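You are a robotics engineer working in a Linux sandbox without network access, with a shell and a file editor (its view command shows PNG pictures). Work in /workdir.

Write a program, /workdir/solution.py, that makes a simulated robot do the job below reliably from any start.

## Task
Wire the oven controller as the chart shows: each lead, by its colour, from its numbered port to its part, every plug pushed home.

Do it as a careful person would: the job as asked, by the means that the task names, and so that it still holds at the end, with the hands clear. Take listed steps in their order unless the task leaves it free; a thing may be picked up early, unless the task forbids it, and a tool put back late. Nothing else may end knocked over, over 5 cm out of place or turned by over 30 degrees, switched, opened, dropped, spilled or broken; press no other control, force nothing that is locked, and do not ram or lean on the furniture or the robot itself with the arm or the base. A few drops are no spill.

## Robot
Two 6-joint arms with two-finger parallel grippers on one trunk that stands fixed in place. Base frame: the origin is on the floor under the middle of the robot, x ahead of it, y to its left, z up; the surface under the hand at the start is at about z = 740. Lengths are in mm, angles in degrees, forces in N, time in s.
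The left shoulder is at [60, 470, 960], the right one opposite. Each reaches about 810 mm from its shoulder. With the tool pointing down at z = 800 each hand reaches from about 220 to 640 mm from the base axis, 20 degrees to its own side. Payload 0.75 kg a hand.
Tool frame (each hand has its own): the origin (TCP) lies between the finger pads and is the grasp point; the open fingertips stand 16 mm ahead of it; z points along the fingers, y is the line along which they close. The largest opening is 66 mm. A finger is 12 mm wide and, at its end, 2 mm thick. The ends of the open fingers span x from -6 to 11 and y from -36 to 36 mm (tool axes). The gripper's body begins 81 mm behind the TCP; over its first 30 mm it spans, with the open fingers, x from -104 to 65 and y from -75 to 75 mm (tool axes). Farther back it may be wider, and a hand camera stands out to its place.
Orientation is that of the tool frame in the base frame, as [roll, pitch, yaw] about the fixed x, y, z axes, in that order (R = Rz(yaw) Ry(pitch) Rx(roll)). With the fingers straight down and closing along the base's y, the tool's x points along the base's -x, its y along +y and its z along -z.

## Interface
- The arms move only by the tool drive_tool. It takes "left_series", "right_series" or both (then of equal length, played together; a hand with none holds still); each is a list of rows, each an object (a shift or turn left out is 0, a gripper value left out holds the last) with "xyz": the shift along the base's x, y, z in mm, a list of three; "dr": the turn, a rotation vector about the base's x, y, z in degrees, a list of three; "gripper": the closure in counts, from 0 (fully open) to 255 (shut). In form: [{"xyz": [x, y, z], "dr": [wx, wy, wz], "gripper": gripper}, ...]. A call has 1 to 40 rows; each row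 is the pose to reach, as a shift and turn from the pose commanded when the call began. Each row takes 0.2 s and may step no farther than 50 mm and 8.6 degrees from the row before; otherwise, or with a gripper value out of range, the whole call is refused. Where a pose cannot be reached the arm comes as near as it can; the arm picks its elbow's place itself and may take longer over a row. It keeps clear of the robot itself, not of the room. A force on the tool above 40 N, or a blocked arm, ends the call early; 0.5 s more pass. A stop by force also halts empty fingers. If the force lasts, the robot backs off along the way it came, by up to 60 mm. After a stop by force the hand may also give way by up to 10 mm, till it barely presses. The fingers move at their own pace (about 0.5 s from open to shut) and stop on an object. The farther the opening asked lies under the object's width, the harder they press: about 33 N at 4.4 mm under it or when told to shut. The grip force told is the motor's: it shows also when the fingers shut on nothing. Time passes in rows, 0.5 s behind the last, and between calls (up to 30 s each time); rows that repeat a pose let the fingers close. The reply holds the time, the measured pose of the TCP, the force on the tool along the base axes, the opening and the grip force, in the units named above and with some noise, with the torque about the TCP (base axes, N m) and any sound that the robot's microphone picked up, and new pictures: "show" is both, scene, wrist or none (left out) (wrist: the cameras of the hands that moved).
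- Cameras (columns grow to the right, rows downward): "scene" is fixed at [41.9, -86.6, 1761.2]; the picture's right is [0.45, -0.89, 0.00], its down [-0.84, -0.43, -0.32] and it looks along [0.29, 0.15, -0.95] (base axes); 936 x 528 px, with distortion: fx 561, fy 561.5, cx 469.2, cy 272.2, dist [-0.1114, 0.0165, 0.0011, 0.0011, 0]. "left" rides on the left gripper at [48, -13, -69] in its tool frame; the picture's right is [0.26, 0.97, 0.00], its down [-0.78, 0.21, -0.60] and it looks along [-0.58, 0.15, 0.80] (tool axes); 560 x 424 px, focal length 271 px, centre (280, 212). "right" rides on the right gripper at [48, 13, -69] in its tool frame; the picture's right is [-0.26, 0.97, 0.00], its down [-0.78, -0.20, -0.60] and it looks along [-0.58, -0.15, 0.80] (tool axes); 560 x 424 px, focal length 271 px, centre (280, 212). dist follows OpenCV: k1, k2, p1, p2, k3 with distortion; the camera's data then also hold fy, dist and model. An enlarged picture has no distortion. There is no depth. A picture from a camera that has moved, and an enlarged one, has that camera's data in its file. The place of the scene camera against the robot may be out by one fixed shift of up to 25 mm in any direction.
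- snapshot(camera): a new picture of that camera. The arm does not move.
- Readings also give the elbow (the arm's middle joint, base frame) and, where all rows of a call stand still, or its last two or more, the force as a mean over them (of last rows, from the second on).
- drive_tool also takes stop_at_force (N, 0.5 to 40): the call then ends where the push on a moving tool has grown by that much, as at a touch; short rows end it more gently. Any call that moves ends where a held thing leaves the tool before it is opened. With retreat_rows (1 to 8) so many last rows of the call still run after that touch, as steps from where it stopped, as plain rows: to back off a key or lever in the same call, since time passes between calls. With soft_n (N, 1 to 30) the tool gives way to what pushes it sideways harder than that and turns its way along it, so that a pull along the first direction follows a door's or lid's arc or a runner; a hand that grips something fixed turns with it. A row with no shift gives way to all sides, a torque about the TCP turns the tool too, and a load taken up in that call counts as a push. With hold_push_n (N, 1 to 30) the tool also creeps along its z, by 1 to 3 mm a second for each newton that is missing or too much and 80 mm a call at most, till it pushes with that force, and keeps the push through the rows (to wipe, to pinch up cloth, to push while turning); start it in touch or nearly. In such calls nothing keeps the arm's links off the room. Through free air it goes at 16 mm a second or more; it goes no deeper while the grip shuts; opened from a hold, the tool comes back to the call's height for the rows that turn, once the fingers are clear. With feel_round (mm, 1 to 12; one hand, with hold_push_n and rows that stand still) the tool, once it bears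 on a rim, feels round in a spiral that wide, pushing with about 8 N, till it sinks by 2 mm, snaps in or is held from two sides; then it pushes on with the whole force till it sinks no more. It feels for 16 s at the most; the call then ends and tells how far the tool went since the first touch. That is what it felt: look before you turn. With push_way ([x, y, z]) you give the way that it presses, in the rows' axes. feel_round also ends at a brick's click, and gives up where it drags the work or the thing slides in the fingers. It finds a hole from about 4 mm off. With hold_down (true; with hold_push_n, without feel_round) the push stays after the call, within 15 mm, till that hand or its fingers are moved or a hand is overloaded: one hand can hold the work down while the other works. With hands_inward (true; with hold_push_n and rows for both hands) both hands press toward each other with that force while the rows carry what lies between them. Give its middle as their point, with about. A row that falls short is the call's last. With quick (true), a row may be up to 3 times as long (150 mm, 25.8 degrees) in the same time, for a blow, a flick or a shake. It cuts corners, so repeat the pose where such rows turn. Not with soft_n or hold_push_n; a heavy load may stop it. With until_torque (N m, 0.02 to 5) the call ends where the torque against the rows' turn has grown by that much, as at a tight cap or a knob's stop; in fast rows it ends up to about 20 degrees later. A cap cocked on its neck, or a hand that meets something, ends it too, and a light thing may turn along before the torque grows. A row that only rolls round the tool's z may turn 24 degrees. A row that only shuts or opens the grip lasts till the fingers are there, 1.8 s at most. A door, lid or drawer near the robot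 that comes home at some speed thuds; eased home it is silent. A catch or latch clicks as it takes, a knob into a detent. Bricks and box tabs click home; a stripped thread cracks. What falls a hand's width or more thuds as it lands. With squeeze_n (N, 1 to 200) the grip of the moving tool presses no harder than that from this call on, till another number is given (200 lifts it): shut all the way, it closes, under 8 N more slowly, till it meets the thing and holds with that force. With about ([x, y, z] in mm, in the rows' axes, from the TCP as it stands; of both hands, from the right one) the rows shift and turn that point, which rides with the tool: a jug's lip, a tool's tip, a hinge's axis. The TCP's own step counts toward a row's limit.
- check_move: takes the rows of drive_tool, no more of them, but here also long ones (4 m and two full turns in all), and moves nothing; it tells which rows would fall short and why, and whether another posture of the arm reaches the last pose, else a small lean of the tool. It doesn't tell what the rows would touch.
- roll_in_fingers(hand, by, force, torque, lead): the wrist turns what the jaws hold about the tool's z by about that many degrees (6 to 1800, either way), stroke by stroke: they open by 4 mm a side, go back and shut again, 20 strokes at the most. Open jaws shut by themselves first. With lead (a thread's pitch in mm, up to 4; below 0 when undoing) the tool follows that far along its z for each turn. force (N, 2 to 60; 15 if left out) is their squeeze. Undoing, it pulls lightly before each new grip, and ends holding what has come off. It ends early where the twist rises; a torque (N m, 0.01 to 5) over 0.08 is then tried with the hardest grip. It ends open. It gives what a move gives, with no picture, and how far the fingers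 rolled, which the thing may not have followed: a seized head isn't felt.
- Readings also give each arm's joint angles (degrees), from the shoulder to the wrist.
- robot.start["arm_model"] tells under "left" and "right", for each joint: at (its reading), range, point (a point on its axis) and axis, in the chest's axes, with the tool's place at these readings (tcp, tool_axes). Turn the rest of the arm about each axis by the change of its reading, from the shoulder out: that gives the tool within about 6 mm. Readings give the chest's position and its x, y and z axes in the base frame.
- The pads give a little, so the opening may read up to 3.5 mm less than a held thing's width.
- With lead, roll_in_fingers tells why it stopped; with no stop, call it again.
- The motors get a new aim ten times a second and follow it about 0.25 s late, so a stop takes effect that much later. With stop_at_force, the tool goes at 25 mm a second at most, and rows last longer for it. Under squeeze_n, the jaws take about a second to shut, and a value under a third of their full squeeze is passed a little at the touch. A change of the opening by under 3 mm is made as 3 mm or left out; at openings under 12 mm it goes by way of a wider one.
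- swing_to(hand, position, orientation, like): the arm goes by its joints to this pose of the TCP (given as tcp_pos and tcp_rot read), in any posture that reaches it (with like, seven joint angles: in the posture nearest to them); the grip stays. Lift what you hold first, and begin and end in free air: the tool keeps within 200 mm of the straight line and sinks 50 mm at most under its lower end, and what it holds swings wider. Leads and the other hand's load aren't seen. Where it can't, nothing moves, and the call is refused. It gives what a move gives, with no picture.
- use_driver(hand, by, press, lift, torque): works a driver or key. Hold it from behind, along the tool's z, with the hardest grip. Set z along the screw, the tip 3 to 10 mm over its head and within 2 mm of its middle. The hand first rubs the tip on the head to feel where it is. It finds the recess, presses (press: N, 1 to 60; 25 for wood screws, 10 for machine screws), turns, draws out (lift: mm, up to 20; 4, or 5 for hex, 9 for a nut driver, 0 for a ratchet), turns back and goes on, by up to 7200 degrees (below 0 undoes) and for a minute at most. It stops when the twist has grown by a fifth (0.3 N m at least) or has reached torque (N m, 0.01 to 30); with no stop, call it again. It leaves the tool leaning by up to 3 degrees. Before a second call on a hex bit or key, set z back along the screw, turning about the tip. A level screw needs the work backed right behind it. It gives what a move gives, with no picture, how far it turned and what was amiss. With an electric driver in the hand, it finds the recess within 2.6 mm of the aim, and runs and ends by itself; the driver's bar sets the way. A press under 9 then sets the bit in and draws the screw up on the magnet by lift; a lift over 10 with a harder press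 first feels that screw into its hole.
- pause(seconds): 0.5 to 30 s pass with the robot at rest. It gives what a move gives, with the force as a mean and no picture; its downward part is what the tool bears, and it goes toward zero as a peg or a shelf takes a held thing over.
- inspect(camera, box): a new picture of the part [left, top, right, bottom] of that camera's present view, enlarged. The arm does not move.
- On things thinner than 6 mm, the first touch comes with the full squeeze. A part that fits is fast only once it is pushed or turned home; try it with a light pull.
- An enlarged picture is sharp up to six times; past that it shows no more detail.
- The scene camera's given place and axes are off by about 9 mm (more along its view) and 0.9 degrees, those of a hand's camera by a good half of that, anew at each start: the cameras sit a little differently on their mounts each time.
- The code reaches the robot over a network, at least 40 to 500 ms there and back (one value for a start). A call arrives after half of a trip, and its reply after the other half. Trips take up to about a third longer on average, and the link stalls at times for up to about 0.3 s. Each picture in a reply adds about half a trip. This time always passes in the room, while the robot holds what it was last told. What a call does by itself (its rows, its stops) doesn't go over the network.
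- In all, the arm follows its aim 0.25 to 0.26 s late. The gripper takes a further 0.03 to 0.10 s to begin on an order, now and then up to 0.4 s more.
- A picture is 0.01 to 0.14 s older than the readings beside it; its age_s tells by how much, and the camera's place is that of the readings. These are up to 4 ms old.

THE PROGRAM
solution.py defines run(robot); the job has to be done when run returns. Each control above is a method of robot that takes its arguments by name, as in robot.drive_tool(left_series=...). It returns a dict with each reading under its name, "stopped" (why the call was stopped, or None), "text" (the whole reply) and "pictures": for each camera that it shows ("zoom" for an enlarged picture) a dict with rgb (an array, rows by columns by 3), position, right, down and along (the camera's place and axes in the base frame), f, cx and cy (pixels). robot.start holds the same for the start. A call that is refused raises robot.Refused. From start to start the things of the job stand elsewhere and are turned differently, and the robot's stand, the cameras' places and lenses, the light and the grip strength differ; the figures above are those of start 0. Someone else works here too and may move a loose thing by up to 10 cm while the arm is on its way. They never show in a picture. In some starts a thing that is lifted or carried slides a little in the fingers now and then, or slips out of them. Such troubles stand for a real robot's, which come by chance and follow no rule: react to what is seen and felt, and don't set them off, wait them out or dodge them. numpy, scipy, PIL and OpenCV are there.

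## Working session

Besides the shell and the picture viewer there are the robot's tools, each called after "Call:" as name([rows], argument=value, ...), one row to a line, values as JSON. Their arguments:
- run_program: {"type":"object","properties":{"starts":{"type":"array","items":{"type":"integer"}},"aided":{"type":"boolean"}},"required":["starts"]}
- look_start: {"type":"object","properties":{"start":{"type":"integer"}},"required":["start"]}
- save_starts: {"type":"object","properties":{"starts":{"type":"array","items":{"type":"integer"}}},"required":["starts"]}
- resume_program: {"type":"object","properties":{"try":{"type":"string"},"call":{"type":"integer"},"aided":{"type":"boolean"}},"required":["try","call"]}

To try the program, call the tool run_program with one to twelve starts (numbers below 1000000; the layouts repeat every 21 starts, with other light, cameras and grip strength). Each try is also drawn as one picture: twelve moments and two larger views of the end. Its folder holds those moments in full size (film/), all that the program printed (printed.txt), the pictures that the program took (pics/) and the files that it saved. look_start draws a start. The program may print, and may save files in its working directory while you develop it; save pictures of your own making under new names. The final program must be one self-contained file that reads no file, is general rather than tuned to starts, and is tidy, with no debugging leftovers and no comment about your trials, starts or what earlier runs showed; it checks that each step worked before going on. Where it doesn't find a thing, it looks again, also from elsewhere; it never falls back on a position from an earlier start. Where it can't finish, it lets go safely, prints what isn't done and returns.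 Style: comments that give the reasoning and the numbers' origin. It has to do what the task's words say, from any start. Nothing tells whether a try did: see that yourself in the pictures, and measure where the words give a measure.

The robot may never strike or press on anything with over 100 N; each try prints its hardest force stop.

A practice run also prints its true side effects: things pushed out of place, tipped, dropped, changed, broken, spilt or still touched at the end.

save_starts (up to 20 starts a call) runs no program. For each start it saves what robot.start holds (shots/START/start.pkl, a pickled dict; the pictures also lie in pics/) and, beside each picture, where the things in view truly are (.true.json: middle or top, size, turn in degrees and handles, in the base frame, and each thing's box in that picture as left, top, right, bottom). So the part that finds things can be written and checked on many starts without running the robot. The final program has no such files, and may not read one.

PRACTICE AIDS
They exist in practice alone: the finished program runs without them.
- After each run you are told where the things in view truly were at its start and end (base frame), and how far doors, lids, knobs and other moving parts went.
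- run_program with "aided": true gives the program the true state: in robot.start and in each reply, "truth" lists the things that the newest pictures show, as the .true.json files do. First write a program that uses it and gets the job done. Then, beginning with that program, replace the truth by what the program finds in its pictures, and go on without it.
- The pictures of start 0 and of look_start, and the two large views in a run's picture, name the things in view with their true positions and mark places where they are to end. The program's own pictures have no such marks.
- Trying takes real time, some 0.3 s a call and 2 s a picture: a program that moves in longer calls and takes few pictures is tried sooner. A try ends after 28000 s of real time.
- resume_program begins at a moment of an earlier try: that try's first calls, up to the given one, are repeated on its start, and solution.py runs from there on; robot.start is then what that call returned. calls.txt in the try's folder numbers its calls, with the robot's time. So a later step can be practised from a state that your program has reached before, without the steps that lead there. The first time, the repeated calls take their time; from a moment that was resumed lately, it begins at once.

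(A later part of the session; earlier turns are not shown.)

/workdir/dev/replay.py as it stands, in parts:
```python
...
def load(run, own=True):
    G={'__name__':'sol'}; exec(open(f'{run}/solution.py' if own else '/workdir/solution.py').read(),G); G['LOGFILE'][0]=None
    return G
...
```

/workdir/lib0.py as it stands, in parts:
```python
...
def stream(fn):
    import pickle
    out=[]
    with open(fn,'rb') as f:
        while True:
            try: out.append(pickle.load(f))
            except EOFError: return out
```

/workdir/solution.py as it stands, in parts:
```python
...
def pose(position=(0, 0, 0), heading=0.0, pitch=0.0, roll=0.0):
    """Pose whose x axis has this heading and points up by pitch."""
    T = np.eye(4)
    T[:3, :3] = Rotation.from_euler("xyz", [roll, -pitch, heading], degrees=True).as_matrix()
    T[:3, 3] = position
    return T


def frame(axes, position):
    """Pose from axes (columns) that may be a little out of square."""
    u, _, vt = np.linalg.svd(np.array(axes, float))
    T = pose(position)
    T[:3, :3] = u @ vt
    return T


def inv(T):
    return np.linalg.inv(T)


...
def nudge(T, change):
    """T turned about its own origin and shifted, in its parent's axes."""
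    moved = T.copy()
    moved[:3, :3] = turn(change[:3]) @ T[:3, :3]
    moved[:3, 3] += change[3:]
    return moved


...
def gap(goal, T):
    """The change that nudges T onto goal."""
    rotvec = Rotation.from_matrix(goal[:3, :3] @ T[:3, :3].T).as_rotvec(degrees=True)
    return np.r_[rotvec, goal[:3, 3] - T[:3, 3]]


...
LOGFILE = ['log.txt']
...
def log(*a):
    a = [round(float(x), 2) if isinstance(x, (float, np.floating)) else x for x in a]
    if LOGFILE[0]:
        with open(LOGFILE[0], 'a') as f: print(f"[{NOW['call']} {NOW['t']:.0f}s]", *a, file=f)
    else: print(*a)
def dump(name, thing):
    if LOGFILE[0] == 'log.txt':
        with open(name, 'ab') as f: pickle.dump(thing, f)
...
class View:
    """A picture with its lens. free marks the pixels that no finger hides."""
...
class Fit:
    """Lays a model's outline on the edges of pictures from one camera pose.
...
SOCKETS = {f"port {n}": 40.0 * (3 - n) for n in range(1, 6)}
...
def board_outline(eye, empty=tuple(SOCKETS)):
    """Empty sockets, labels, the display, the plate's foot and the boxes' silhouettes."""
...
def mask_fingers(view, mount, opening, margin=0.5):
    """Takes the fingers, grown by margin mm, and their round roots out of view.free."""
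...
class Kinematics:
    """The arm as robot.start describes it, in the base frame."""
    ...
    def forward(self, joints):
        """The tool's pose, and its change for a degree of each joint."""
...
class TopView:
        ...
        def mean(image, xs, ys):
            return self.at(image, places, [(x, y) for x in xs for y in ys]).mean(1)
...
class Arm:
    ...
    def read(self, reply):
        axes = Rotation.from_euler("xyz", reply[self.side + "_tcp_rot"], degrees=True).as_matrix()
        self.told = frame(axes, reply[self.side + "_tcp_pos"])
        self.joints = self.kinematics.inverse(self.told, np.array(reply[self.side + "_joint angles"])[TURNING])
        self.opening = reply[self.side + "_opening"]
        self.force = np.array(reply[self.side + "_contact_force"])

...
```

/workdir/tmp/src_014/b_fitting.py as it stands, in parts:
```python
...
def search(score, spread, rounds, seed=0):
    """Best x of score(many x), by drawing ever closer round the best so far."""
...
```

```bash
cd /workdir && cat dev/t48.py; cat dev/show.sh; cat dev/push.py; cat dev/ed.py; cat dev/tail.py; ls runs/014_start2; dev/show.sh 014_start2 40 125 'locate|seat|barrel|PUSH|entry|MOVE|swing'
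```

```text
# overlay of the seat fit: t48.py run colour socket calls...
import pickle,sys; sys.path.insert(0,'.'); from lib0 import stream
exec(open('solution.py').read()); LOGFILE[0]=None
run,col,sock=sys.argv[1:4]; T=stream(f'runs/{run}/tape.pkl'); VS={v['n']:v for v in stream(f'runs/{run}/views.pkl')}; ims=[]
for n in map(int,sys.argv[4:]):
    v=VS[n]; p=dict(T[n][2]['pictures'][v['side']]); p['rgb']=cv2.imdecode(p['rgb'],1); V=View(p); mask_fingers(V,v['mount'],v['opening']); cam=v['tool']@v['mount']
    f=Fit([V],lambda e:board_outline(e,[]),lambda x:nudge(cam,x),np.diag([.4,.4,.4,2,2,2])**2,(5,3,2,2)); cam=nudge(cam,f.x)
    P=find_barrel(V,cam,col,in_line(sock,HOME-4),(9,.8,1.5),lambda q:V.shows(V.pixels(cam,q))&(q[:,0]<.5),.6); print(n,f.x,f.found,P is not None and -BARREL_HALF-P[0,3])
    s=5; im=cv2.resize(np.uint8(V.rgb),None,fx=s,fy=s,interpolation=cv2.INTER_CUBIC)[...,::-1].copy(); raw=im.copy()
    if P is not None:
        for u in V.pixels(cam,carry(P,plug_outline((inv(P)@cam)[:3,3],col)[0])): cv2.circle(im,tuple(np.int32(np.clip((u+.5)*s,-99,9999))),1,(0,0,255),-1)
    u=V.pixels(cam,in_line(sock)[:3,3])*s; ims.append(np.vstack([cv2.getRectSubPix(i,(400,400),tuple(map(float,u)))[::-1,::-1] for i in (raw,im)]))
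cv2.imwrite('tmp/m.png',np.hstack(ims))
#!/bin/bash
# show.sh run from to regex
awk -v a=$2 -v b=$3 '{c=substr($1,2)+0} c>=a&&c<=b' /workdir/runs/$1/log.txt | grep -E "${4:-.}" | sed -E 's/  +/ /g; s/\[ /[/g' | cut -c1-${W:-200}
import sys,re,numpy as np
for fn in sys.argv[1:]:
    print('\n==',fn,end='')
    L=open(fn+'/log.txt').read().split('\n'); last='';rows=[];ent=''
    def flush():
        if rows:
            r=np.array([x[:3] for x in rows]); print(f' end {r[-1,0]:.0f} ff@15 {np.interp(15,np.maximum.accumulate(r[:,0]),r[:,1]):.0f} maxff {r[:,1].max():.0f} maxF {r[:,2].max():.0f} n {len(r)}',rows[-1][3],end=''); rows.clear()
    for l in L:
        if ' send ' in l: last=l
        if 'entry' in l: ent=l
        if 'swing' in l: flush(); print('\n',l.split()[0][1:],last.split()[3][0],' '.join(ent.split()[3:]),' '.join(l.split()[3:]),end=':')
        if 'seat' in l and rows: flush(); print(' seat',l.split()[-1],end='')
        if 'PUSH' in l:
            m=re.search(r'PUSH (\S+) \[\s*(\S+)\s+(\S+)\s+(\S+)\s*\] (\S+) (\S+).*\[(.*)\]',l)
            rows.append((float(m[2]),float(m[1]),np.linalg.norm(np.array(m[7].split(),float)),('*' if m[6]!='None' else '')+('!' if 'stopped' in last else '')))
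    flush()
def sub(fn, old, new):
    fn='/workdir/src/'+fn+'.py'
    s=open(fn).read()
    assert s.count(old)==1, (fn, old, s.count(old))
    open(fn,'w').write(s.replace(old,new))
def between(fn, start, end, new):
    fn='/workdir/src/'+fn+'.py'
    s=open(fn).read()
    assert s.count(start)==1, (fn, start, s.count(start))
    a=s.index(start); b=s.index(end,a+1) if end else len(s)
    open(fn,'w').write(s[:a]+new+s[b:])


plain_run = run
def run(robot):
    plain_run(Tape(robot))
calls.txt
chart.pkl
cords.pkl
film.png
log.txt
printed.txt
solution.py
tape.pkl
views.pkl
[44 60s] barrel white [-0.63 0.01 -0.06] [-0.16 0.06 -0.13 0.31 0.6 ] 45 0.68
[44 60s] entry port 5 3.16 -28
[46 61s] locate left [0.12 -0.09 -0.04 0.1 0.45 0.49] 60 0.91 True
[46 61s] swing (-0.25, 0.2) 18.83
[50 66s] PUSH 0.0 [0.77 -1.08 0.12] 0 None [-16.3 17.2 5.6]
[51 67s] PUSH 2.58 [1.25 -0.76 0.07] 0 None [-18.8 19. 5.6]
[52 68s] PUSH 5.59 [6.55 1.05 0.77] 0 None [-14. 12.4 2.3]
[53 69s] PUSH 2.83 [9.51 0.9 0.58] 0 None [-16.5 17.6 3. ]
[54 70s] PUSH 2.88 [11.33 0.62 1.04] 0 None [-21.2 22.5 5.4]
[55 71s] PUSH 4.3 [14.57 0.82 0.42] 0 None [-2.1 -3.5 5.4]
[56 72s] PUSH 4.01 [16.47 0.93 0.01] 0 None [-2.1 -3.1 6. ]
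[57 73s] PUSH 5.33 [17.43 0.49 -0.36] 0 None [-5.6 -1.9 7.8]
[58 74s] PUSH 7.78 [17.79 0.55 -0.56] 0 None [-19. 9.3 8.4]
[59 75s] PUSH 10.95 [18.46 0.19 -0.94] 0 None [-18.2 5.7 8. ]
[60 76s] PUSH 13.74 [19.37 -0.12 -1.06] 0 None [-19.5 4.1 10. ]
[61 77s] PUSH 16.26 [19.02 0.13 -0.55] 0 None [-10. 12.1 3.2]
[65 82s] locate left [0.02 -0.02 0.03 0.4 0.56 -0.23] 289 0.93 True
[65 82s] barrel white [-5.4 -0.19 0.95] [-0.27 0.12 -0.07 0.52 0.55] 65 0.88
[65 82s] seat port 5 9.68
[68 89s] locate right [-0.06 0.17 -0.01 -1.35 -0.01 0.14] 34 0.59 True
[70 92s] swing (0, 0.42) 19.34
[74 96s] PUSH 0.0 [11.43 1.79 -2.07] 0 None [-11.1 -7.9 -0.3]
[75 97s] PUSH 3.64 [11.51 1.7 -1.89] 0 None [-13.7 -7.1 -0.4]
[76 98s] PUSH 7.13 [11.62 1.61 -1.69] 0 None [-17.3 -8.1 0.6]
[77 99s] PUSH 10.61 [11.78 1.51 -1.61] 0 None [-20.4 -6.5 0.8]
[78 100s] PUSH 14.02 [12. 1.51 -1.49] 0 None [-23.9 -8. 1.1]
[79 101s] PUSH 17.36 [12.63 1.82 -1.1 ] 0 None [-22.3 -2.3 1.5]
[80 102s] PUSH 20.2 [15.21 0.89 -0.67] 0 None [-15. 6.5 -0.4]
[81 103s] PUSH 20.7 [18.52 0.48 -1.26] 0 None [-23.1 -3.2 3.2]
[82 104s] PUSH 20.32 [22.82 0.89 -1.54] 0 snap [-16. 5.5 4.3]
[83 105s] PUSH 18.77 [23.12 1.74 -2.94] 0 None [-14.9 7.8 12.5]
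[84 106s] PUSH 22.01 [23.03 1.64 -2.88] 0 None [-32.9 -7.2 6.8]
[85 107s] PUSH 25.71 [23.16 1.64 -2.87] 0 None [-30.4 -0.8 8.8]
[86 108s] PUSH 29.16 [23.2 1.64 -2.85] 0 None [-34.7 -4.2 8.7]
[87 109s] PUSH 32.71 [22.21 2.11 -2.92] 0 None [0.5 2.3 0.9]
[91 114s] locate right [0.11 0.47 -0.13 -2.13 -2.33 3.48] 117 0.4 False
[91 114s] barrel white [-3.37 0.7 0.02] [0.12 -0.05 -0.47 0.13 -0.3 ] 61 0.85
[91 114s] seat port 5 7.25
[93 118s] locate right [0.01 0.15 -0.04 -1.8 0.15 1.69] 37 0.63 True
[95 120s] swing (0, 0.42) 19.3
[99 124s] PUSH 0.0 [20.21 1.08 -3.07] 0 None [2.7 5.4 4.5]
[100 125s] PUSH 4.78 [21.2 1.62 -3.52] 0 None [-3.1 6.5 6. ]
[101 126s] PUSH 10.78 [21.56 1.63 -3.72] 0 None [-14.5 1.3 6.5]
[102 127s] PUSH 17.55 [21.8 1.44 -3.81] 0 None [-26.9 -5. 6.7]
[103 128s] PUSH 24.47 [21.25 2.31 -3.7 ] 0 None [3.3 4.3 0.8]
[107 134s] locate right [0.15 0.39 -0.09 -1.47 -2.08 2.62] 125 0.44 False
[107 134s] barrel white [-4.24 0.9 0.29] [0.54 -0.08 -0.38 -0.16 -0.41] 62 0.86
[107 134s] seat port 5 7.7
[109 137s] locate right [-0.04 0.1 -0.06 -0.82 -0.1 0.9 ] 40 0.65 True
[111 139s] swing (0, 0.42) 19.3
[115 143s] PUSH 0.0 [21.24 2.35 -1.72] 0 None [-2.2 0.7 6.8]
[116 144s] PUSH 8.63 [22.15 2.48 -2.47] 0 None [-13.4 3.2 15.5]
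[117 145s] PUSH 18.34 [22.47 2.31 -2.65] 0 None [-26.2 -0.5 13.3]
[118 147s] PUSH 28.76 [21.34 2.97 -2.13] 0 None [1.9 4.3 2.6]
[122 152s] locate right [-0.04 0.24 -0.16 -2.14 -1.77 2.66] 133 0.46 False
[122 152s] barrel white [-3.87 0.5 -0.04] [0.3 0.1 -0.25 -0.07 -0.05] 67 0.93
[122 152s] seat port 5 7.57
[122 152s] MOVE green [-106. -347.94 -29.42] right (30, 0) [-200. 44. 0.] 11.48 ALARME
[124 155s] locate right [-0.03 -0.29 0.02 -0.2 -0.2 0.4 ] 202 0.84 True
[124 155s] MOVE green [-105.93 -347.71 -29.65] right (30, 0) [-200. 44. 0.] 11.47 ALARME
```

```bash
cd /workdir && dev/show.sh 014_start2 0 260 'locate|mount' | head -70; for r in 014_start5 014_start6 014_start8 014_start9 014_start10 014_start2; do echo $r $(grep -c 'locate.*True' runs/$r/log.txt) $(grep -c 'locate.*False' runs/$r/log.txt); done; ls runs/014_*/tape.pkl runs/01[12]_*/tape.pkl
```

```text
[1 0s] mount [0.27 0.1 -0.06 -4.78 -3.67 0.88] 98 0.98
[1 0s] locate left [2.77 -3.76 -0.87 -3.27 41.02 -4.93] 297 0.95 True
[2 0s] mount [-0.03 -0.22 0.2 -8.83 -1.96 2.15] 100 1.0
[2 0s] locate right [-2.81 0.09 1.69 20.57 14.87 -1.13] 297 0.91 True
[4 4s] locate left [-0.19 -0.11 0.12 0.74 1.6 -0.75] 315 0.95 True
[6 6s] locate left [-0.12 -0.23 0.17 -1.61 -0.21 0.5 ] 143 0.98 True
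[8 7s] locate right [-0.11 0.05 0.03 1.71 0.02 -0.4 ] 293 0.91 True
[10 10s] locate right [0.04 0.06 0.07 -1.84 0.9 -1.45] 195 0.86 True
[20 24s] locate left [0.22 0.04 0.05 2.61 0.64 0.68] 320 0.9 True
[22 26s] locate left [0.11 -0.08 0.06 0.41 0.62 -0.11] 85 1.0 True
[33 44s] locate left [0.18 0.07 -0.1 1.15 0.41 -0.88] 271 0.89 True
[35 46s] locate left [-0.05 -0.08 0.06 0.49 -0.54 0.66] 225 0.89 True
[37 50s] locate left [-0.02 -0.19 0.03 0.53 0.22 -0.78] 139 0.97 True
[46 61s] locate left [0.12 -0.09 -0.04 0.1 0.45 0.49] 60 0.91 True
[65 82s] locate left [0.02 -0.02 0.03 0.4 0.56 -0.23] 289 0.93 True
[68 89s] locate right [-0.06 0.17 -0.01 -1.35 -0.01 0.14] 34 0.59 True
[91 114s] locate right [0.11 0.47 -0.13 -2.13 -2.33 3.48] 117 0.4 False
[93 118s] locate right [0.01 0.15 -0.04 -1.8 0.15 1.69] 37 0.63 True
[107 134s] locate right [0.15 0.39 -0.09 -1.47 -2.08 2.62] 125 0.44 False
[109 137s] locate right [-0.04 0.1 -0.06 -0.82 -0.1 0.9 ] 40 0.65 True
[122 152s] locate right [-0.04 0.24 -0.16 -2.14 -1.77 2.66] 133 0.46 False
[124 155s] locate right [-0.03 -0.29 0.02 -0.2 -0.2 0.4 ] 202 0.84 True
[126 158s] locate right [-0.31 -0.08 -0.07 0.71 -1.05 0.47] 62 0.81 True
[137 175s] locate right [-0.08 -0.53 -0.11 4.22 0.38 -0.31] 281 0.98 True
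[139 177s] locate right [-0.03 -0.06 -0.11 0.25 0.37 -0.05] 247 0.96 True
[141 182s] locate right [0.16 -0.22 0.23 1.61 0.44 0.32] 97 0.81 True
[178 220s] locate right [0.04 -0.16 -0.05 -0.09 -0.18 1.22] 34 0.63 True
[200 243s] locate right [0.05 -0.03 -0. -0.3 0.27 0.91] 94 0.78 True
[202 245s] locate right [-0.02 -0.04 -0.01 0.35 -0.48 -0.04] 151 0.86 True
[204 248s] locate right [0.02 -0.13 0.02 2.57 -0.39 0.1 ] 287 0.92 True
[206 250s] locate right [-0.06 0.03 -0.09 0. 0.18 0.39] 192 0.89 True
[208 254s] locate right [-0. -0.17 0.07 1.49 -0.47 0.82] 95 0.96 True
[234 283s] locate right [-0.02 -0.11 -0.05 0.57 -0.12 0.09] 219 0.89 True
[236 285s] locate right [-0.03 -0.1 -0.06 1.5 -0.16 0.37] 301 0.93 True
[238 288s] locate right [-0.15 -0.19 -0.04 2.24 -0.87 -0.44] 35 0.9 True
014_start5 114 5
014_start6 162 10
014_start8 99 7
014_start9 136 7
014_start10 90 2
014_start2 92 9
runs/011_start0/tape.pkl
runs/011_start11/tape.pkl
runs/011_start3/tape.pkl
runs/012_start0/tape.pkl
runs/012_start11/tape.pkl
runs/012_start7/tape.pkl
runs/014_start10/tape.pkl
runs/014_start2/tape.pkl
```

```bash
cd /workdir; grep -l 'tmp/cal' dev/*.py; ls -la tmp/cal*; for f in $(grep -l 'tmp/cal' dev/*.py | tail -3); do echo "#### $f"; cat $f; done | cut -c1-220 | head -90; cat lib0.py | head -30
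```

```text
dev/t20.py
-rw-r--r-- 1 agent agent 372 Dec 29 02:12 tmp/cal0.pkl
-rw-r--r-- 1 agent agent 372 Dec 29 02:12 tmp/cal1.pkl
-rw-r--r-- 1 agent agent 372 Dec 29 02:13 tmp/cal10.pkl
-rw-r--r-- 1 agent agent 372 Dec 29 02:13 tmp/cal11.pkl
-rw-r--r-- 1 agent agent 372 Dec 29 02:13 tmp/cal12.pkl
-rw-r--r-- 1 agent agent 372 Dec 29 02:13 tmp/cal13.pkl
-rw-r--r-- 1 agent agent 372 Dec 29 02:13 tmp/cal14.pkl
-rw-r--r-- 1 agent agent 372 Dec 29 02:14 tmp/cal15.pkl
-rw-r--r-- 1 agent agent 372 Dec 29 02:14 tmp/cal16.pkl
-rw-r--r-- 1 agent agent 372 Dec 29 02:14 tmp/cal17.pkl
-rw-r--r-- 1 agent agent 372 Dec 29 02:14 tmp/cal18.pkl
-rw-r--r-- 1 agent agent 372 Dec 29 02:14 tmp/cal19.pkl
-rw-r--r-- 1 agent agent 372 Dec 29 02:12 tmp/cal2.pkl
-rw-r--r-- 1 agent agent 372 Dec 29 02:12 tmp/cal3.pkl
-rw-r--r-- 1 agent agent 372 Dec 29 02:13 tmp/cal4.pkl
-rw-r--r-- 1 agent agent 372 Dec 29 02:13 tmp/cal5.pkl
-rw-r--r-- 1 agent agent 372 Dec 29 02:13 tmp/cal7.pkl
-rw-r--r-- 1 agent agent 372 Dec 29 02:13 tmp/cal8.pkl
-rw-r--r-- 1 agent agent 372 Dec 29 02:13 tmp/cal9.pkl
#### dev/t20.py
# offline planner check on the truth of the saved starts
import pickle,time,sys
exec(open('solution.py').read()); LOGFILE[0]=None
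L=[]; log=lambda *a:L.append(a)
class R:
    def __init__(s,n): s.start=pickle.load(open(f'shots/{n}/start.pkl','rb'))
    def snapshot(s,camera): return s.start
D=pickle.load(open('tmp/startviews.pkl','rb'))
rng=np.random.default_rng(1)
for n in map(int,sys.argv[1:]):
    job=Job(R(n))
    try: cal=pickle.load(open(f'tmp/cal{n}.pkl','rb')); c=Calibration((0,0,0),0); c.state=cal
    except Exception: job.find_bearings(); c=job.arms[0].calibration; pickle.dump(c.state,open(f'tmp/cal{n}.pkl','wb'))
    for a in job.arms: a.calibration=c
    t=time.time()
    job.table.plugs=[Plug(c,P) for c,P in [d for d in D if d['n']==n][0]['plugs']]
    chart = {"blue": ("port 1", "GAS"), "green": ("port 2", "FONTE"), "red": ("port 3", "FAISCA"), "yellow": ("port 4", "SONDA"), "white": ("port 5", "ALARME")}
    pl=Planner(job.arms,job.table,chart,job.wired)
    if len(job.table.plugs)<10: continue
    print(n,'board',c.state[1:3].round(),end=': ')
    last=None
    for k in range(45):
        op=[c for c in chart if pl.free_sockets(c)]
        if not op: break
        col,bay=pl.next_lead(op)
        if col!=last: print('|',end=' ')
        last=col
        try: m=pl.next_move(col,bay)
        except Trouble as e: print(e); break
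        print(f"{'*' if bay else ''}{m.plug.colour[0]}{m.plug.pose[1,3]:.0f}{m.arm.side[0].upper()}{m.grip[0]}{'r' if m.grip[1] else ''}>"+(m.socket.replace('port ','') if m.socket else '(%.0f,%.0f,%.0f)'%tuple(flat(m.sp
        job.table.forget(m.plug); other=pl.loose(col)
        if m.socket: job.wired[m.socket]=m.plug.colour; here=in_line(m.socket)
        else:
            py=other[0].pose[1,3] if other else [SOCKETS[s] for s in chart[col] if s in job.wired][0]
            here=m.spot@pose(heading=np.sign(m.spot[1,3]-py)*rng.uniform(5,55)*min(1,abs(m.spot[1,3]-py)/200)); pl.used.append((col,m.spot))
            job.table.plugs.insert(0,Plug(m.plug.colour,here))
        for o in other:
            d=apart(o.pose,here)
            if d>400: o.pose[:2,3]+=(here-o.pose)[:2,3]*(d-400)/d; print('drag%.0f'%(d-400),end=' ')
    print(k,'moves',round(time.time()-t),'s')
import numpy as np, cv2, pickle
from scipy.spatial.transform import Rotation as Rot

def rpy(r): return Rot.from_euler('xyz', r, degrees=True).as_matrix()
def tool_R(yaw=0., lean=0.):
    # fingers down, leaning forward by lean, heading yaw
    return Rot.from_euler('z', yaw, degrees=True).as_matrix() @ Rot.from_euler('y', -lean, degrees=True).as_matrix() @ np.diag([-1., 1., -1.])
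class Bot:
    def __init__(s, robot):
        s.r = robot; s.last = robot.start; s.log=[]
    def pose(s, h):
        return np.array(s.last[h+'_tcp_pos'], float), rpy(s.last[h+'_tcp_rot'])
    def keep(s, rep, tag=''):
        if 'left_tcp_pos' in rep: s.last = rep
        s.log.append((tag, rep))
        return rep
    def rel(s, h, d=(0,0,0), w=(0,0,0), g=None, step=35., extra=1, **kw):
        d=np.array(d,float); w=np.array(w,float)
        n=int(max(1, np.ceil(np.linalg.norm(d)/step), np.ceil(np.linalg.norm(w)/7)))
        rows=[{'xyz':list(d*min(i,n)/n),'dr':list(w*min(i,n)/n)} for i in range(1,n+1+extra)]
        if g is not None:
            for r in rows: r['gripper']=g
        rep=s.r.drive_tool(**{h+'_series':rows}, **kw)
        s.keep(rep)
        p,R=s.pose(h)
        s.say(h,'rel',d.round(1),w.round(1),'->',p,rep[h+'_tcp_rot'],'F',rep[h+'_contact_force'],'op',rep[h+'_opening'],rep[h+'_grasp_force'],rep['stopped'],'t',rep['time_s'])
        return rep
    def to(s, h, p, R=None, **kw):
        p0,R0=s.pose(h)
        w=np.zeros(3) if R is None else Rot.from_matrix(R@R0.T).as_rotvec(degrees=True)
```

```bash
cd /workdir && cat > dev/t50.py <<'EOF'
# independent board fits for all views of the tapes -> tmp/meas_RUN.pkl
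import pickle,sys,re,time; sys.path.insert(0,'.'); from lib0 import stream
exec(open('solution.py').read()); LOGFILE[0]=None
def wired_at(run):
    out=[]
    for l in open(f'runs/{run}/log.txt'):
        m=re.match(r'\[(\d+) .*entry (port \d|\w+)',l)
        if m: out.append((int(m[1])+4,m[2]))
    return out
for run in sys.argv[1:]:
    T=stream(f'runs/{run}/tape.pkl'); W=wired_at(run); out=[]; t=time.time()
    for v in stream(f'runs/{run}/views.pkl'):
        n=v['n']
        if n>=len(T) or v['side'] not in T[n][2]['pictures']: continue
        p=dict(T[n][2]['pictures'][v['side']]); p['rgb']=cv2.imdecode(p['rgb'],1); V=View(p); mask_fingers(V,v['mount'],v['opening']); cam=v['tool']@v['mount']
        empty=[s for s in SOCKETS if not any(w==s and k<n for k,w in W)]
        prior=np.diag([.7,.7,.7,5,5,5.])**2; rng=np.random.default_rng(0); best=None
        for k in range(8):
            st=None if k==0 else rng.normal(size=6)*[.2,.2,.2,4,3,3]
            f=Fit([V],lambda e:board_outline(e,empty),lambda x:nudge(cam,x),prior,(5,3,2,2) if k==0 else (12,8,5,3,2,2),st)
            if best is None or f.found>best.found+3: best=f
            if best.share>.85: break
        out.append(dict(v,cam=nudge(cam,best.x),x=best.x,info=np.linalg.inv(best.covariance)-np.linalg.inv(prior),prior=prior,found=best.found,share=best.share,empty=empty,k=k))
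    pickle.dump((T[0][2]['arm_model'],{k:x for k,x in T[0][2].items() if k!='pictures'},out),open(f'tmp/meas_{run}.pkl','wb')); print(run,len(out),round(time.time()-t))
EOF
(python dev/t50.py 014_start2 012_start0 011_start0 011_start3 & python dev/t50.py 014_start10 012_start7 012_start11 011_start11; wait)
python - <<'EOF'
import pickle,numpy as np
np.set_printoptions(suppress=True,precision=1,linewidth=200)
for v in pickle.load(open('/workdir/tmp/meas_014_start2.pkl','rb'))[2][:40]: print(v['n'],v['side'][0],v['cam'][:3,3].round(),v['x'],v['found'],round(v['share'],2),v['k'],np.sqrt(np.diag(np.linalg.inv(v['info']+np.linalg.inv(v['prior'])))))
EOF
```

```text
014_start2 101 7
012_start0 6 0
011_start0 27 1
011_start3 28 2
014_start10 92 5
012_start7 61 3
012_start11 48 2
011_start11 58 4
4 l [-260.  110.  293.] [-0.2 -0.1  0.1  0.8  2.  -0.9] 317 0.95 0 [0.1 0.1 0.1 0.6 0.7 0.6]
6 l [-259.  296.  300.] [-0.1 -0.4  0.2 -2.  -0.2 -0.2] 142 0.97 0 [0.2 0.2 0.2 0.9 1.2 1.1]
8 r [-251. -164.  295.] [-0.1  0.2  0.1  2.5 -0.5  0.1] 320 0.97 0 [0.1 0.1 0.1 0.6 0.7 0.7]
10 r [-259. -352.  298.] [-0.  -0.1  0.  -2.7  1.3 -2. ] 223 0.96 0 [0.1 0.2 0.1 0.8 1.  0.8]
12 l [-314.  187.  387.] [ 0.5 -0.2 -0.   0.2  0.3 -2.5] 260 0.96 0 [0.  0.1 0.  0.7 0.5 0.9]
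16 r [-304. -235.  389.] [-0.3  0.  -0.1  0.6 -1.  -1.4] 306 0.94 0 [0.  0.1 0.  0.8 0.5 0.9]
20 l [-188.  111.  197.] [0.2 0.1 0.  2.9 0.7 0.9] 321 0.9 0 [0.  0.1 0.  0.3 0.2 0.3]
22 l [-188.   72.  127.] [ 0.1 -0.3  0.2  0.   0.2 -0.7] 85 1.0 0 [0.1 0.2 0.4 0.5 1.4 0.8]
33 l [-270.   -0.  177.] [ 0.1  0.2 -0.2  2.   0.6 -0.8] 298 0.97 0 [0.1 0.1 0.1 0.7 0.4 0.7]
35 l [-181.  158.  191.] [-0.  -0.   0.1  0.7 -0.6  0.8] 227 0.89 0 [0.1 0.1 0.1 0.4 0.3 0.4]
37 l [-168.   44.  102.] [-0.1 -0.5 -0.1 -0.2  0.4 -1.6] 138 0.96 0 [0.1 0.2 0.1 0.8 0.5 0.7]
46 l [-133.  -70.   93.] [ 0.4 -0.3  0.3 -1.3 -0.2  0.9] 62 0.94 0 [0.1 0.3 0.2 0.9 0.6 0.6]
65 l [-184.   51.  143.] [-0.  -0.1 -0.   0.5  0.7 -0.4] 303 0.95 0 [0.  0.1 0.  0.3 0.2 0.4]
68 r [-118.  -77.  139.] [ 0.  -0.3  0.1  3.3 -1.7  2.3] 70 0.95 4 [0.2 0.3 0.2 0.4 0.7 0.9]
91 r [-139. -150.  167.] [-0.1 -0.4 -0.1  3.2 -0.9  2.1] 261 0.91 1 [0.  0.1 0.  0.2 0.2 0.2]
93 r [-107.  -79.  133.] [ 0.1  0.   0.1  4.6 -1.7  3.4] 72 0.96 4 [0.2 0.2 0.2 0.4 0.6 0.7]
107 r [-138. -150.  166.] [-0.1 -0.4 -0.1  4.2 -1.   1.5] 257 0.92 1 [0.  0.1 0.  0.2 0.2 0.2]
109 r [-107.  -78.  134.] [-0.1  0.1  0.   5.7 -1.7  2.8] 73 0.96 7 [0.2 0.2 0.2 0.4 0.6 0.7]
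122 r [-138. -150.  164.] [-0.2 -0.5 -0.1  4.1 -0.6  1.2] 256 0.93 1 [0.  0.1 0.  0.2 0.2 0.2]
124 r [-167. -363.  184.] [-0.1 -0.4 -0.  -0.5  0.1  0.2] 225 0.92 0 [0.1 0.1 0.1 0.2 0.4 0.3]
126 r [-162. -299.  105.] [-0.3  0.  -0.1  0.8 -1.   0.8] 76 1.0 0 [0.2 0.2 0.3 0.9 1.2 0.6]
137 r [-260.  -54.  177.] [-0.  -0.4 -0.   5.2  0.4 -0.2] 282 0.98 0 [0.  0.1 0.1 0.6 0.4 0.6]
139 r [-242. -142.  184.] [-0.1 -0.  -0.2  0.   0.8  0.3] 248 0.97 0 [0.1 0.2 0.1 1.1 0.4 0.8]
141 r [-208.  -56.  115.] [ 0.1 -0.1 -0.   4.1  0.1  0.4] 116 0.95 0 [0.1 0.2 0.2 1.6 1.  1.1]
178 r [-123. -388.  106.] [ 0.1 -0.3  0.2 -0.9 -0.9  1.2] 42 0.86 0 [0.2 0.2 0.5 0.5 1.1 0.4]
200 r [-116. -398.  172.] [ 0.1 -0.   0.  -0.2  0.1  0.9] 116 0.91 0 [0.1 0.1 0.1 0.3 0.4 0.3]
202 r [-118. -363.  171.] [-0.  -0.  -0.   0.4 -0.3 -0.1] 160 0.88 0 [0.1 0.1 0.1 0.2 0.3 0.2]
204 r [-150. -134.  186.] [ 0.   0.1  0.   3.1 -0.4  0.6] 281 0.91 0 [0.  0.1 0.  0.2 0.2 0.3]
206 r [-123. -202.  182.] [-0.1  0.1 -0.1  0.   0.4  0.5] 192 0.89 0 [0.  0.1 0.  0.2 0.2 0.2]
208 r [-110. -138.  119.] [-0.  -0.1  0.1  1.7 -0.5  0.8] 97 0.97 0 [0.1 0.1 0.1 0.3 0.3 0.2]
234 r [-179. -271.  187.] [-0.  -0.1 -0.   0.6 -0.1  0.1] 219 0.89 0 [0.  0.1 0.1 0.3 0.3 0.4]
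236 r [-153. -133.  187.] [-0.   0.  -0.1  1.8 -0.1  0.7] 298 0.92 0 [0.  0.1 0.  0.2 0.2 0.3]
238 r [-162.  -97.  110.] [-0.2  0.  -0.2  3.3 -0.5 -0.1] 37 0.97 0 [0.1 0.3 0.2 0.4 0.7 1.1]
263 r [-125. -182.   99.] [ 0.   0.   0.1 -0.4 -0.1  0.9] 43 0.84 7 [0.3 0.2 0.4 0.5 1.2 0.4]
285 r [-111. -220.  171.] [ 0.2  0.   0.   1.2 -0.8  1. ] 160 0.9 0 [0.1 0.1 0.  0.2 0.2 0.2]
288 l [-197.   35.  184.] [-0.1  0.1 -0.2  0.8 -0.  -0. ] 337 0.93 0 [0.  0.1 0.  0.3 0.2 0.4]
290 l [-171.  -74.  105.] [ 0.3 -0.8  0.2  0.7 -1.7 -2.8] 115 0.91 0 [0.1 0.1 0.1 0.2 0.5 0.4]
300 l [-134.   71.   96.] [-0.1  0.1 -0.  -2.6  0.3  3.1] 38 0.93 0 [0.2 0.5 0.2 2.1 0.8 1.8]
322 l [-130.  122.  176.] [ 0.  -0.   0.   0.  -1.2  1. ] 170 0.86 0 [0.1 0.1 0.1 0.3 0.3 0.2]
325 r [-229. -204.  182.] [-0.1 -0.2 -0.1 -0.4  0.7 -0.4] 262 0.9 0 [0.  0.2 0.1 0.7 0.3 0.6]
```

```bash
cd /workdir && cat > dev/t51.py <<'EOF'
# which error model explains the measured camera poses? sequential innovations at the tool point
import pickle,sys,glob
exec(open('solution.py').read()); LOGFILE[0]=None
DATA=[]
for fn in sorted(glob.glob('tmp/meas_*.pkl')):
    model,start,M=pickle.load(open(fn,'rb'))
    if len(M)<20: continue
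    chest=frame(np.transpose(start['chest axes']),start['chest position']); K={s:Kinematics(model[s],chest) for s in('left','right')}
    M=[m for m in M if m['share']>.8 and m['found']>25]
    # linearise about the last board and per-arm offsets from a rough batch fit
    board=M[-1]['board']; off={s:np.zeros(6) for s in K}
    def cam_of(m,b=np.zeros(4),o=np.zeros(6),mt=np.zeros(6),base=np.zeros(6)):
        T=K[m['side']].forward(m['joints']+off[m['side']]+o)[0]
        sh=pose(K[m['side']].shoulder); T=sh@nudge(np.eye(4),base)@inv(sh)@T
        return inv(board@pose(b[1:],b[0]))@T@nudge(m['mount'],mt)
    for it in range(3):
        for s in K:
            A=[];r=[]
            for m in M:
                if m['side']==s:
                    c=cam_of(m); A.append(np.array([gap(cam_of(m,o=.01*e),c)/.01 for e in np.eye(6)]).T*np.array([5,5,5,1,1,1])[:,None]); r.append(gap(m['cam'],c)*[5,5,5,1,1,1])
            if A: off[s]=off[s]+np.linalg.lstsq(np.vstack(A),np.concatenate(r),rcond=None)[0]
    rows=[]
    for m in M:
        c=cam_of(m); J=lambda key,n:np.array([gap(cam_of(m,**{key:.01*e}),c)/.01 for e in np.eye(n)]).T
        T,sl=K[m['side']].forward(m['joints'])
        tool=c@inv(m['mount']); arm=tool[:3,3]-c[:3,3]
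        G=np.c_[np.radians(np.cross(np.eye(3),arm)).T,np.eye(3)]  # camera change -> tool point shift
        # un-shrink the fit
        rows.append(dict(n=m['n'],side=m['side'],q=m['joints'],r=gap(m['cam'],c),info=m['info'],x=m['x'],prior=m['prior'],Jb=J('b',4),Jo=J('o',6),Jm=J('mt',6),Js=J('base',6),G=G,sl=sl,found=m['found'],off=off[m['side']],z=tool[2,3]))
    DATA.append((fn[9:-4],rows))
pickle.dump(DATA,open('tmp/lin.pkl','wb'))
EOF
python dev/t51.py && cat > dev/t52.py <<'EOF'
import pickle,numpy as np
np.set_printoptions(suppress=True,precision=2,linewidth=200)
DATA=pickle.load(open('/workdir/tmp/lin.pkl','rb'))
def run(local=(0.10,0.15,0.25,0.25,0.2,0.25),mount=(0,0),base=(0,0),grav=0,infl=1,floor=(0,0),tau=50,lcart=0,verbose=False,ret=False):
    out=[];ll=0;N=0
    for name,rows in DATA:
        per=np.r_[1.5,1.5,1.5,3,3,3,local,[mount[0]]*3,[mount[1]]*3,[base[0]]*3,[base[1]]*3,[grav]*6,[lcart]*3]+1e-6; n=len(per)
        P=np.diag(np.r_[2,25,25,3,per,per]**2); x=np.zeros(len(P)); last={}; cnt={'left':0,'right':0}
        for s,o in(('left',4),('right',4+n)):
            for r in rows:
                if r['side']==s: x[o:o+6]=-r['off']; break
        for r in rows:
            o=4 if r['side']=='left' else 4+n; k=max(np.exp(-np.linalg.norm(r['q']-last.get(r['side'],r['q']))/tau)-.01,0); last[r['side']]=r['q']
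            loc=np.r_[o+6:o+12,o+30:o+33]; x[loc]*=k; P[loc]*=k; P[:,loc]*=k; P[loc,loc]+=(1-k*k)*per[loc-o]**2
            sl=r['sl'][5]; g=np.array([0,sl[1],sl[2],sl[3],sl[4],sl[1]-sl[2]])/8
            Jg=np.c_[r['Jo'][:,[0,1,2,3,4,1]]*g]
            H=np.zeros((6,len(x))); H[:,:4]=r['Jb']; H[:,o:o+n]=np.c_[r['Jo'],r['Jo'],r['Jm'],r['Js'],Jg,np.r_[np.zeros((3,3)),np.eye(3)]]
            info=r['info']+1e-6*np.eye(6); z=r['r']+np.linalg.solve(info+.02*np.linalg.inv(r['prior']),np.linalg.solve(r['prior'],r['x']))*0
            R=np.linalg.inv(info+np.linalg.inv(r['prior']))*infl+np.diag([floor[0]]*3+[floor[1]]*3)**2
            S=H@P@H.T+R; e=z-H@x; cnt[r['side']]+=1
            if cnt[r['side']]>2:
                ll+=min(e@np.linalg.solve(S,e),40)+np.linalg.slogdet(S)[1];N+=1
                if r['found']>100: out.append(np.r_[r['G']@e,e[:3],cnt[r['side']],e@np.linalg.solve(S,e)])
                if verbose: print(name,r['n'],r['side'][0],r['found'],r['G']@e,e[:3])
            Kg=P@H.T@np.linalg.inv(S); x+=Kg@e; P-=Kg@S@Kg.T
    out=np.array(out)
    if ret: return ll/N
    return f"ll {ll/N:.2f} rms {np.sqrt((out[:,:6]**2).mean(0))} max {np.abs(out[:,:3]).max(0)} chi {np.median(out[:,7]):.1f}"
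if __name__=='__main__':
    for kw in [{},dict(infl=3),dict(mount=(.2,1.5)),dict(mount=(.3,3)),dict(base=(.3,3)),dict(base=(0,5)),dict(grav=1),dict(lcart=1),dict(mount=(.3,3),base=(.3,3)),dict(mount=(.3,3),base=(.3,3),grav=1),dict(mount=(.3,3),base=(.3,3),grav=1,local=[.07]*6)]: print(kw,run(**kw))
EOF
python dev/t52.py
```

```text
{} ll -4.10 rms [0.83 0.6  0.78 0.11 0.19 0.11] max [3.68 2.03 4.41] chi 1.6
{'infl': 3} ll -3.60 rms [0.81 0.59 0.76 0.11 0.19 0.11] max [3.72 2.06 4.4 ] chi 1.1
{'mount': (0.2, 1.5)} ll -4.12 rms [0.83 0.57 0.73 0.1  0.19 0.1 ] max [3.37 1.81 4.06] chi 1.3
{'mount': (0.3, 3)} ll -3.94 rms [0.9  0.61 0.71 0.1  0.19 0.1 ] max [3.92 2.59 4.05] chi 1.3
{'base': (0.3, 3)} ll -4.84 rms [0.51 0.44 0.62 0.1  0.18 0.1 ] max [2.55 1.45 4.54] chi 1.1
{'base': (0, 5)} ll -4.72 rms [0.59 0.54 0.71 0.11 0.19 0.11] max [2.58 1.65 4.14] chi 1.2
{'grav': 1} ll -4.07 rms [0.82 0.59 0.82 0.12 0.19 0.11] max [3.64 1.74 4.56] chi 1.6
{'lcart': 1} ll -3.15 rms [0.77 0.64 0.76 0.11 0.19 0.11] max [3.56 2.4  4.35] chi 1.0
{'mount': (0.3, 3), 'base': (0.3, 3)} ll -4.53 rms [0.57 0.46 0.6  0.09 0.18 0.1 ] max [3.99 1.52 4.42] chi 0.8
{'mount': (0.3, 3), 'base': (0.3, 3), 'grav': 1} ll -4.35 rms [0.58 0.46 0.59 0.09 0.18 0.1 ] max [4.08 1.64 4.39] chi 0.8
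{'mount': (0.3, 3), 'base': (0.3, 3), 'grav': 1, 'local': [0.07, 0.07, 0.07, 0.07, 0.07, 0.07]} ll -9.95 rms [0.55 0.43 0.59 0.09 0.18 0.1 ] max [3.94 1.74 4.58] chi 1.9
```

```bash
cd /workdir && cat > dev/t53.py <<'EOF'
import sys; sys.path.insert(0,'dev')
from t52 import *
L=np.array((0.10,0.15,0.25,0.25,0.2,0.25))
for kw in [dict(base=(.3,0)),dict(base=(.15,0)),dict(base=(.3,1.5)),dict(base=(0,2)),dict(base=(.3,3),local=L*.5),dict(base=(.2,2),local=L*.5),dict(base=(.2,2),local=L*.3),dict(base=(.2,2),local=L*.5,tau=20),dict(base=(.2,2),local=L*.5,tau=100),dict(base=(.2,2),local=L*0,floor=(.05,.3)),dict(base=(.2,2),local=L*0.3,floor=(.05,.3)),dict(base=(.2,2),local=L*0.3,mount=(.1,1)),dict(base=(.2,2),local=L*0.3,mount=(.2,2)),dict(base=(.2,2),local=L*0.3,mount=(.2,2),grav=.5),dict(base=(0,0),local=L*0.3,mount=(.2,2),grav=.5)]: print({k:(np.round(v,2).tolist()) for k,v in kw.items()},run(**kw))
EOF
python dev/t53.py
```

```text
{'base': [0.3, 0.0]} ll -4.50 rms [0.79 0.51 0.77 0.1  0.19 0.11] max [3.07 1.83 5.29] chi 1.3
{'base': [0.15, 0.0]} ll -4.45 rms [0.81 0.51 0.76 0.1  0.18 0.11] max [3.23 1.66 5.11] chi 1.4
{'base': [0.3, 1.5]} ll -4.86 rms [0.52 0.44 0.63 0.1  0.18 0.1 ] max [2.58 1.43 4.6 ] chi 1.1
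{'base': [0, 2]} ll -4.75 rms [0.57 0.54 0.72 0.11 0.19 0.11] max [2.63 1.64 4.15] chi 1.2
{'base': [0.3, 3.0], 'local': [0.05, 0.08, 0.12, 0.12, 0.1, 0.12]} ll -9.09 rms [0.48 0.41 0.59 0.09 0.18 0.1 ] max [2.53 1.55 4.63] chi 2.0
{'base': [0.2, 2.0], 'local': [0.05, 0.08, 0.12, 0.12, 0.1, 0.12]} ll -9.11 rms [0.48 0.42 0.6  0.09 0.18 0.1 ] max [2.54 1.54 4.62] chi 2.1
{'base': [0.2, 2.0], 'local': [0.03, 0.04, 0.08, 0.08, 0.06, 0.08]} ll -11.39 rms [0.46 0.4  0.59 0.09 0.18 0.1 ] max [2.56 1.55 4.65] chi 3.0
{'base': [0.2, 2.0], 'local': [0.05, 0.08, 0.12, 0.12, 0.1, 0.12], 'tau': 20} ll -8.74 rms [0.48 0.42 0.61 0.09 0.18 0.1 ] max [2.58 1.58 4.61] chi 1.8
{'base': [0.2, 2.0], 'local': [0.05, 0.08, 0.12, 0.12, 0.1, 0.12], 'tau': 100} ll -9.63 rms [0.48 0.41 0.6  0.09 0.18 0.11] max [2.48 1.5  4.64] chi 2.3
{'base': [0.2, 2.0], 'local': [0.0, 0.0, 0.0, 0.0, 0.0, 0.0], 'floor': [0.05, 0.3]} ll -12.99 rms [0.45 0.37 0.57 0.09 0.18 0.1 ] max [2.48 1.36 4.63] chi 3.2
{'base': [0.2, 2.0], 'local': [0.03, 0.04, 0.08, 0.08, 0.06, 0.08], 'floor': [0.05, 0.3]} ll -10.53 rms [0.46 0.4  0.58 0.09 0.18 0.1 ] max [2.55 1.54 4.61] chi 2.0
{'base': [0.2, 2.0], 'local': [0.03, 0.04, 0.08, 0.08, 0.06, 0.08], 'mount': [0.1, 1.0]} ll -11.65 rms [0.47 0.39 0.58 0.08 0.17 0.1 ] max [2.7  1.48 4.64] chi 2.5
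{'base': [0.2, 2.0], 'local': [0.03, 0.04, 0.08, 0.08, 0.06, 0.08], 'mount': [0.2, 2.0]} ll -11.47 rms [0.5  0.41 0.58 0.08 0.17 0.1 ] max [3.24 1.67 4.65] chi 2.4
{'base': [0.2, 2.0], 'local': [0.03, 0.04, 0.08, 0.08, 0.06, 0.08], 'mount': [0.2, 2.0], 'grav': 0.5} ll -11.23 rms [0.52 0.41 0.59 0.08 0.17 0.1 ] max [3.39 1.77 4.62] chi 2.3
{'base': [0, 0], 'local': [0.03, 0.04, 0.08, 0.08, 0.06, 0.08], 'mount': [0.2, 2.0], 'grav': 0.5} ll -8.81 rms [0.82 0.55 0.68 0.1  0.19 0.11] max [3.5  2.78 4.09] chi 4.0
```

```bash
cd /workdir && grep -n 'calibration.board()\|\.board()' src/*.py | cut -c1-170; python - <<'EOF'
import sys,io,contextlib; sys.path.insert(0,'/workdir/dev')
from t52 import *
L=np.array((0.10,0.15,0.25,0.25,0.2,0.25))
b=io.StringIO()
with contextlib.redirect_stdout(b): run(base=(.2,2),local=L*.4,verbose=True)
import re
for l in b.getvalue().split('\n'):
    m=re.search(r'\[(.*?)\]',l)
    if m and np.abs(np.array(m[1].split(),float)).max()>1.8: print(l)
EOF
```

```text
src/debug.py:15:    dump('views.pkl', dict(n=view.number, side=arm.side, mount=arm.mount, opening=arm.opening, tool=arm.tool(), board=arm.calibration.board(), joints=arm.
src/f_hand.py:39:        return inv(self.calibration.board()) @ self.kinematics.forward(true)[0]
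src/f_hand.py:45:        true = self.kinematics.inverse(self.calibration.board() @ goal, near)
src/f_hand.py:49:        return self.kinematics.strain(self.calibration.board() @ goal)
src/f_hand.py:141:                    lead += np.degrees(slopes[3:].T) / 1000 @ self.calibration.board()[:3, 0] * push / self.STIFFNESS
src/f_hand.py:169:        way = unit((place - carry(inv(self.calibration.board()), self.kinematics.shoulder)) * [1, 1, 0])
src/h_job.py:33:                arm.go(inv(calibration.board()) @ hand_pose((260 + 20 * attempt, side * (380 - 50 * attempt), 1040)))
src/h_job.py:51:            other.travel(inv(other.calibration.board()) @ hand_pose(place))
src/h_job.py:69:        return left if carry(left.calibration.board(), y * Y)[1] > 0 else right
src/h_job.py:82:        board = self.arms[0].calibration.board()
src/h_job.py:94:            place = carry(inv(arm.calibration.board()), (x, side * y, 1160))
011_start0 14 r 73 [2.42 0.22 1.13] [-0.19  1.09  0.07]
011_start0 76 l 62 [-0.24  2.07  1.01] [-0.24  0.02 -0.38]
011_start11 66 l 51 [1.38 6.31 0.8 ] [-0.4   0.23 -0.58]
011_start11 334 l 211 [ 0.08  0.38 -2.31] [-0.06 -0.4  -0.14]
012_start7 51 l 58 [-2.59 -0.86  1.02] [ 0.5  -0.28  0.7 ]
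014_start10 777 r 91 [-0.43  1.15 -2.26] [-0.03 -0.81 -0.1 ]
014_start2 300 l 38 [-2.7  -0.21  2.33] [-0.12  0.1  -0.1 ]
014_start2 380 r 68 [-1.79  1.05 -2.42] [ 0.15 -1.15  0.21]
014_start2 609 r 107 [ 1.26 -0.04  1.85] [-0.1   0.67  0.13]
014_start2 652 r 111 [ 2.55 -0.04  4.64] [-0.06  1.4   0.22]
```

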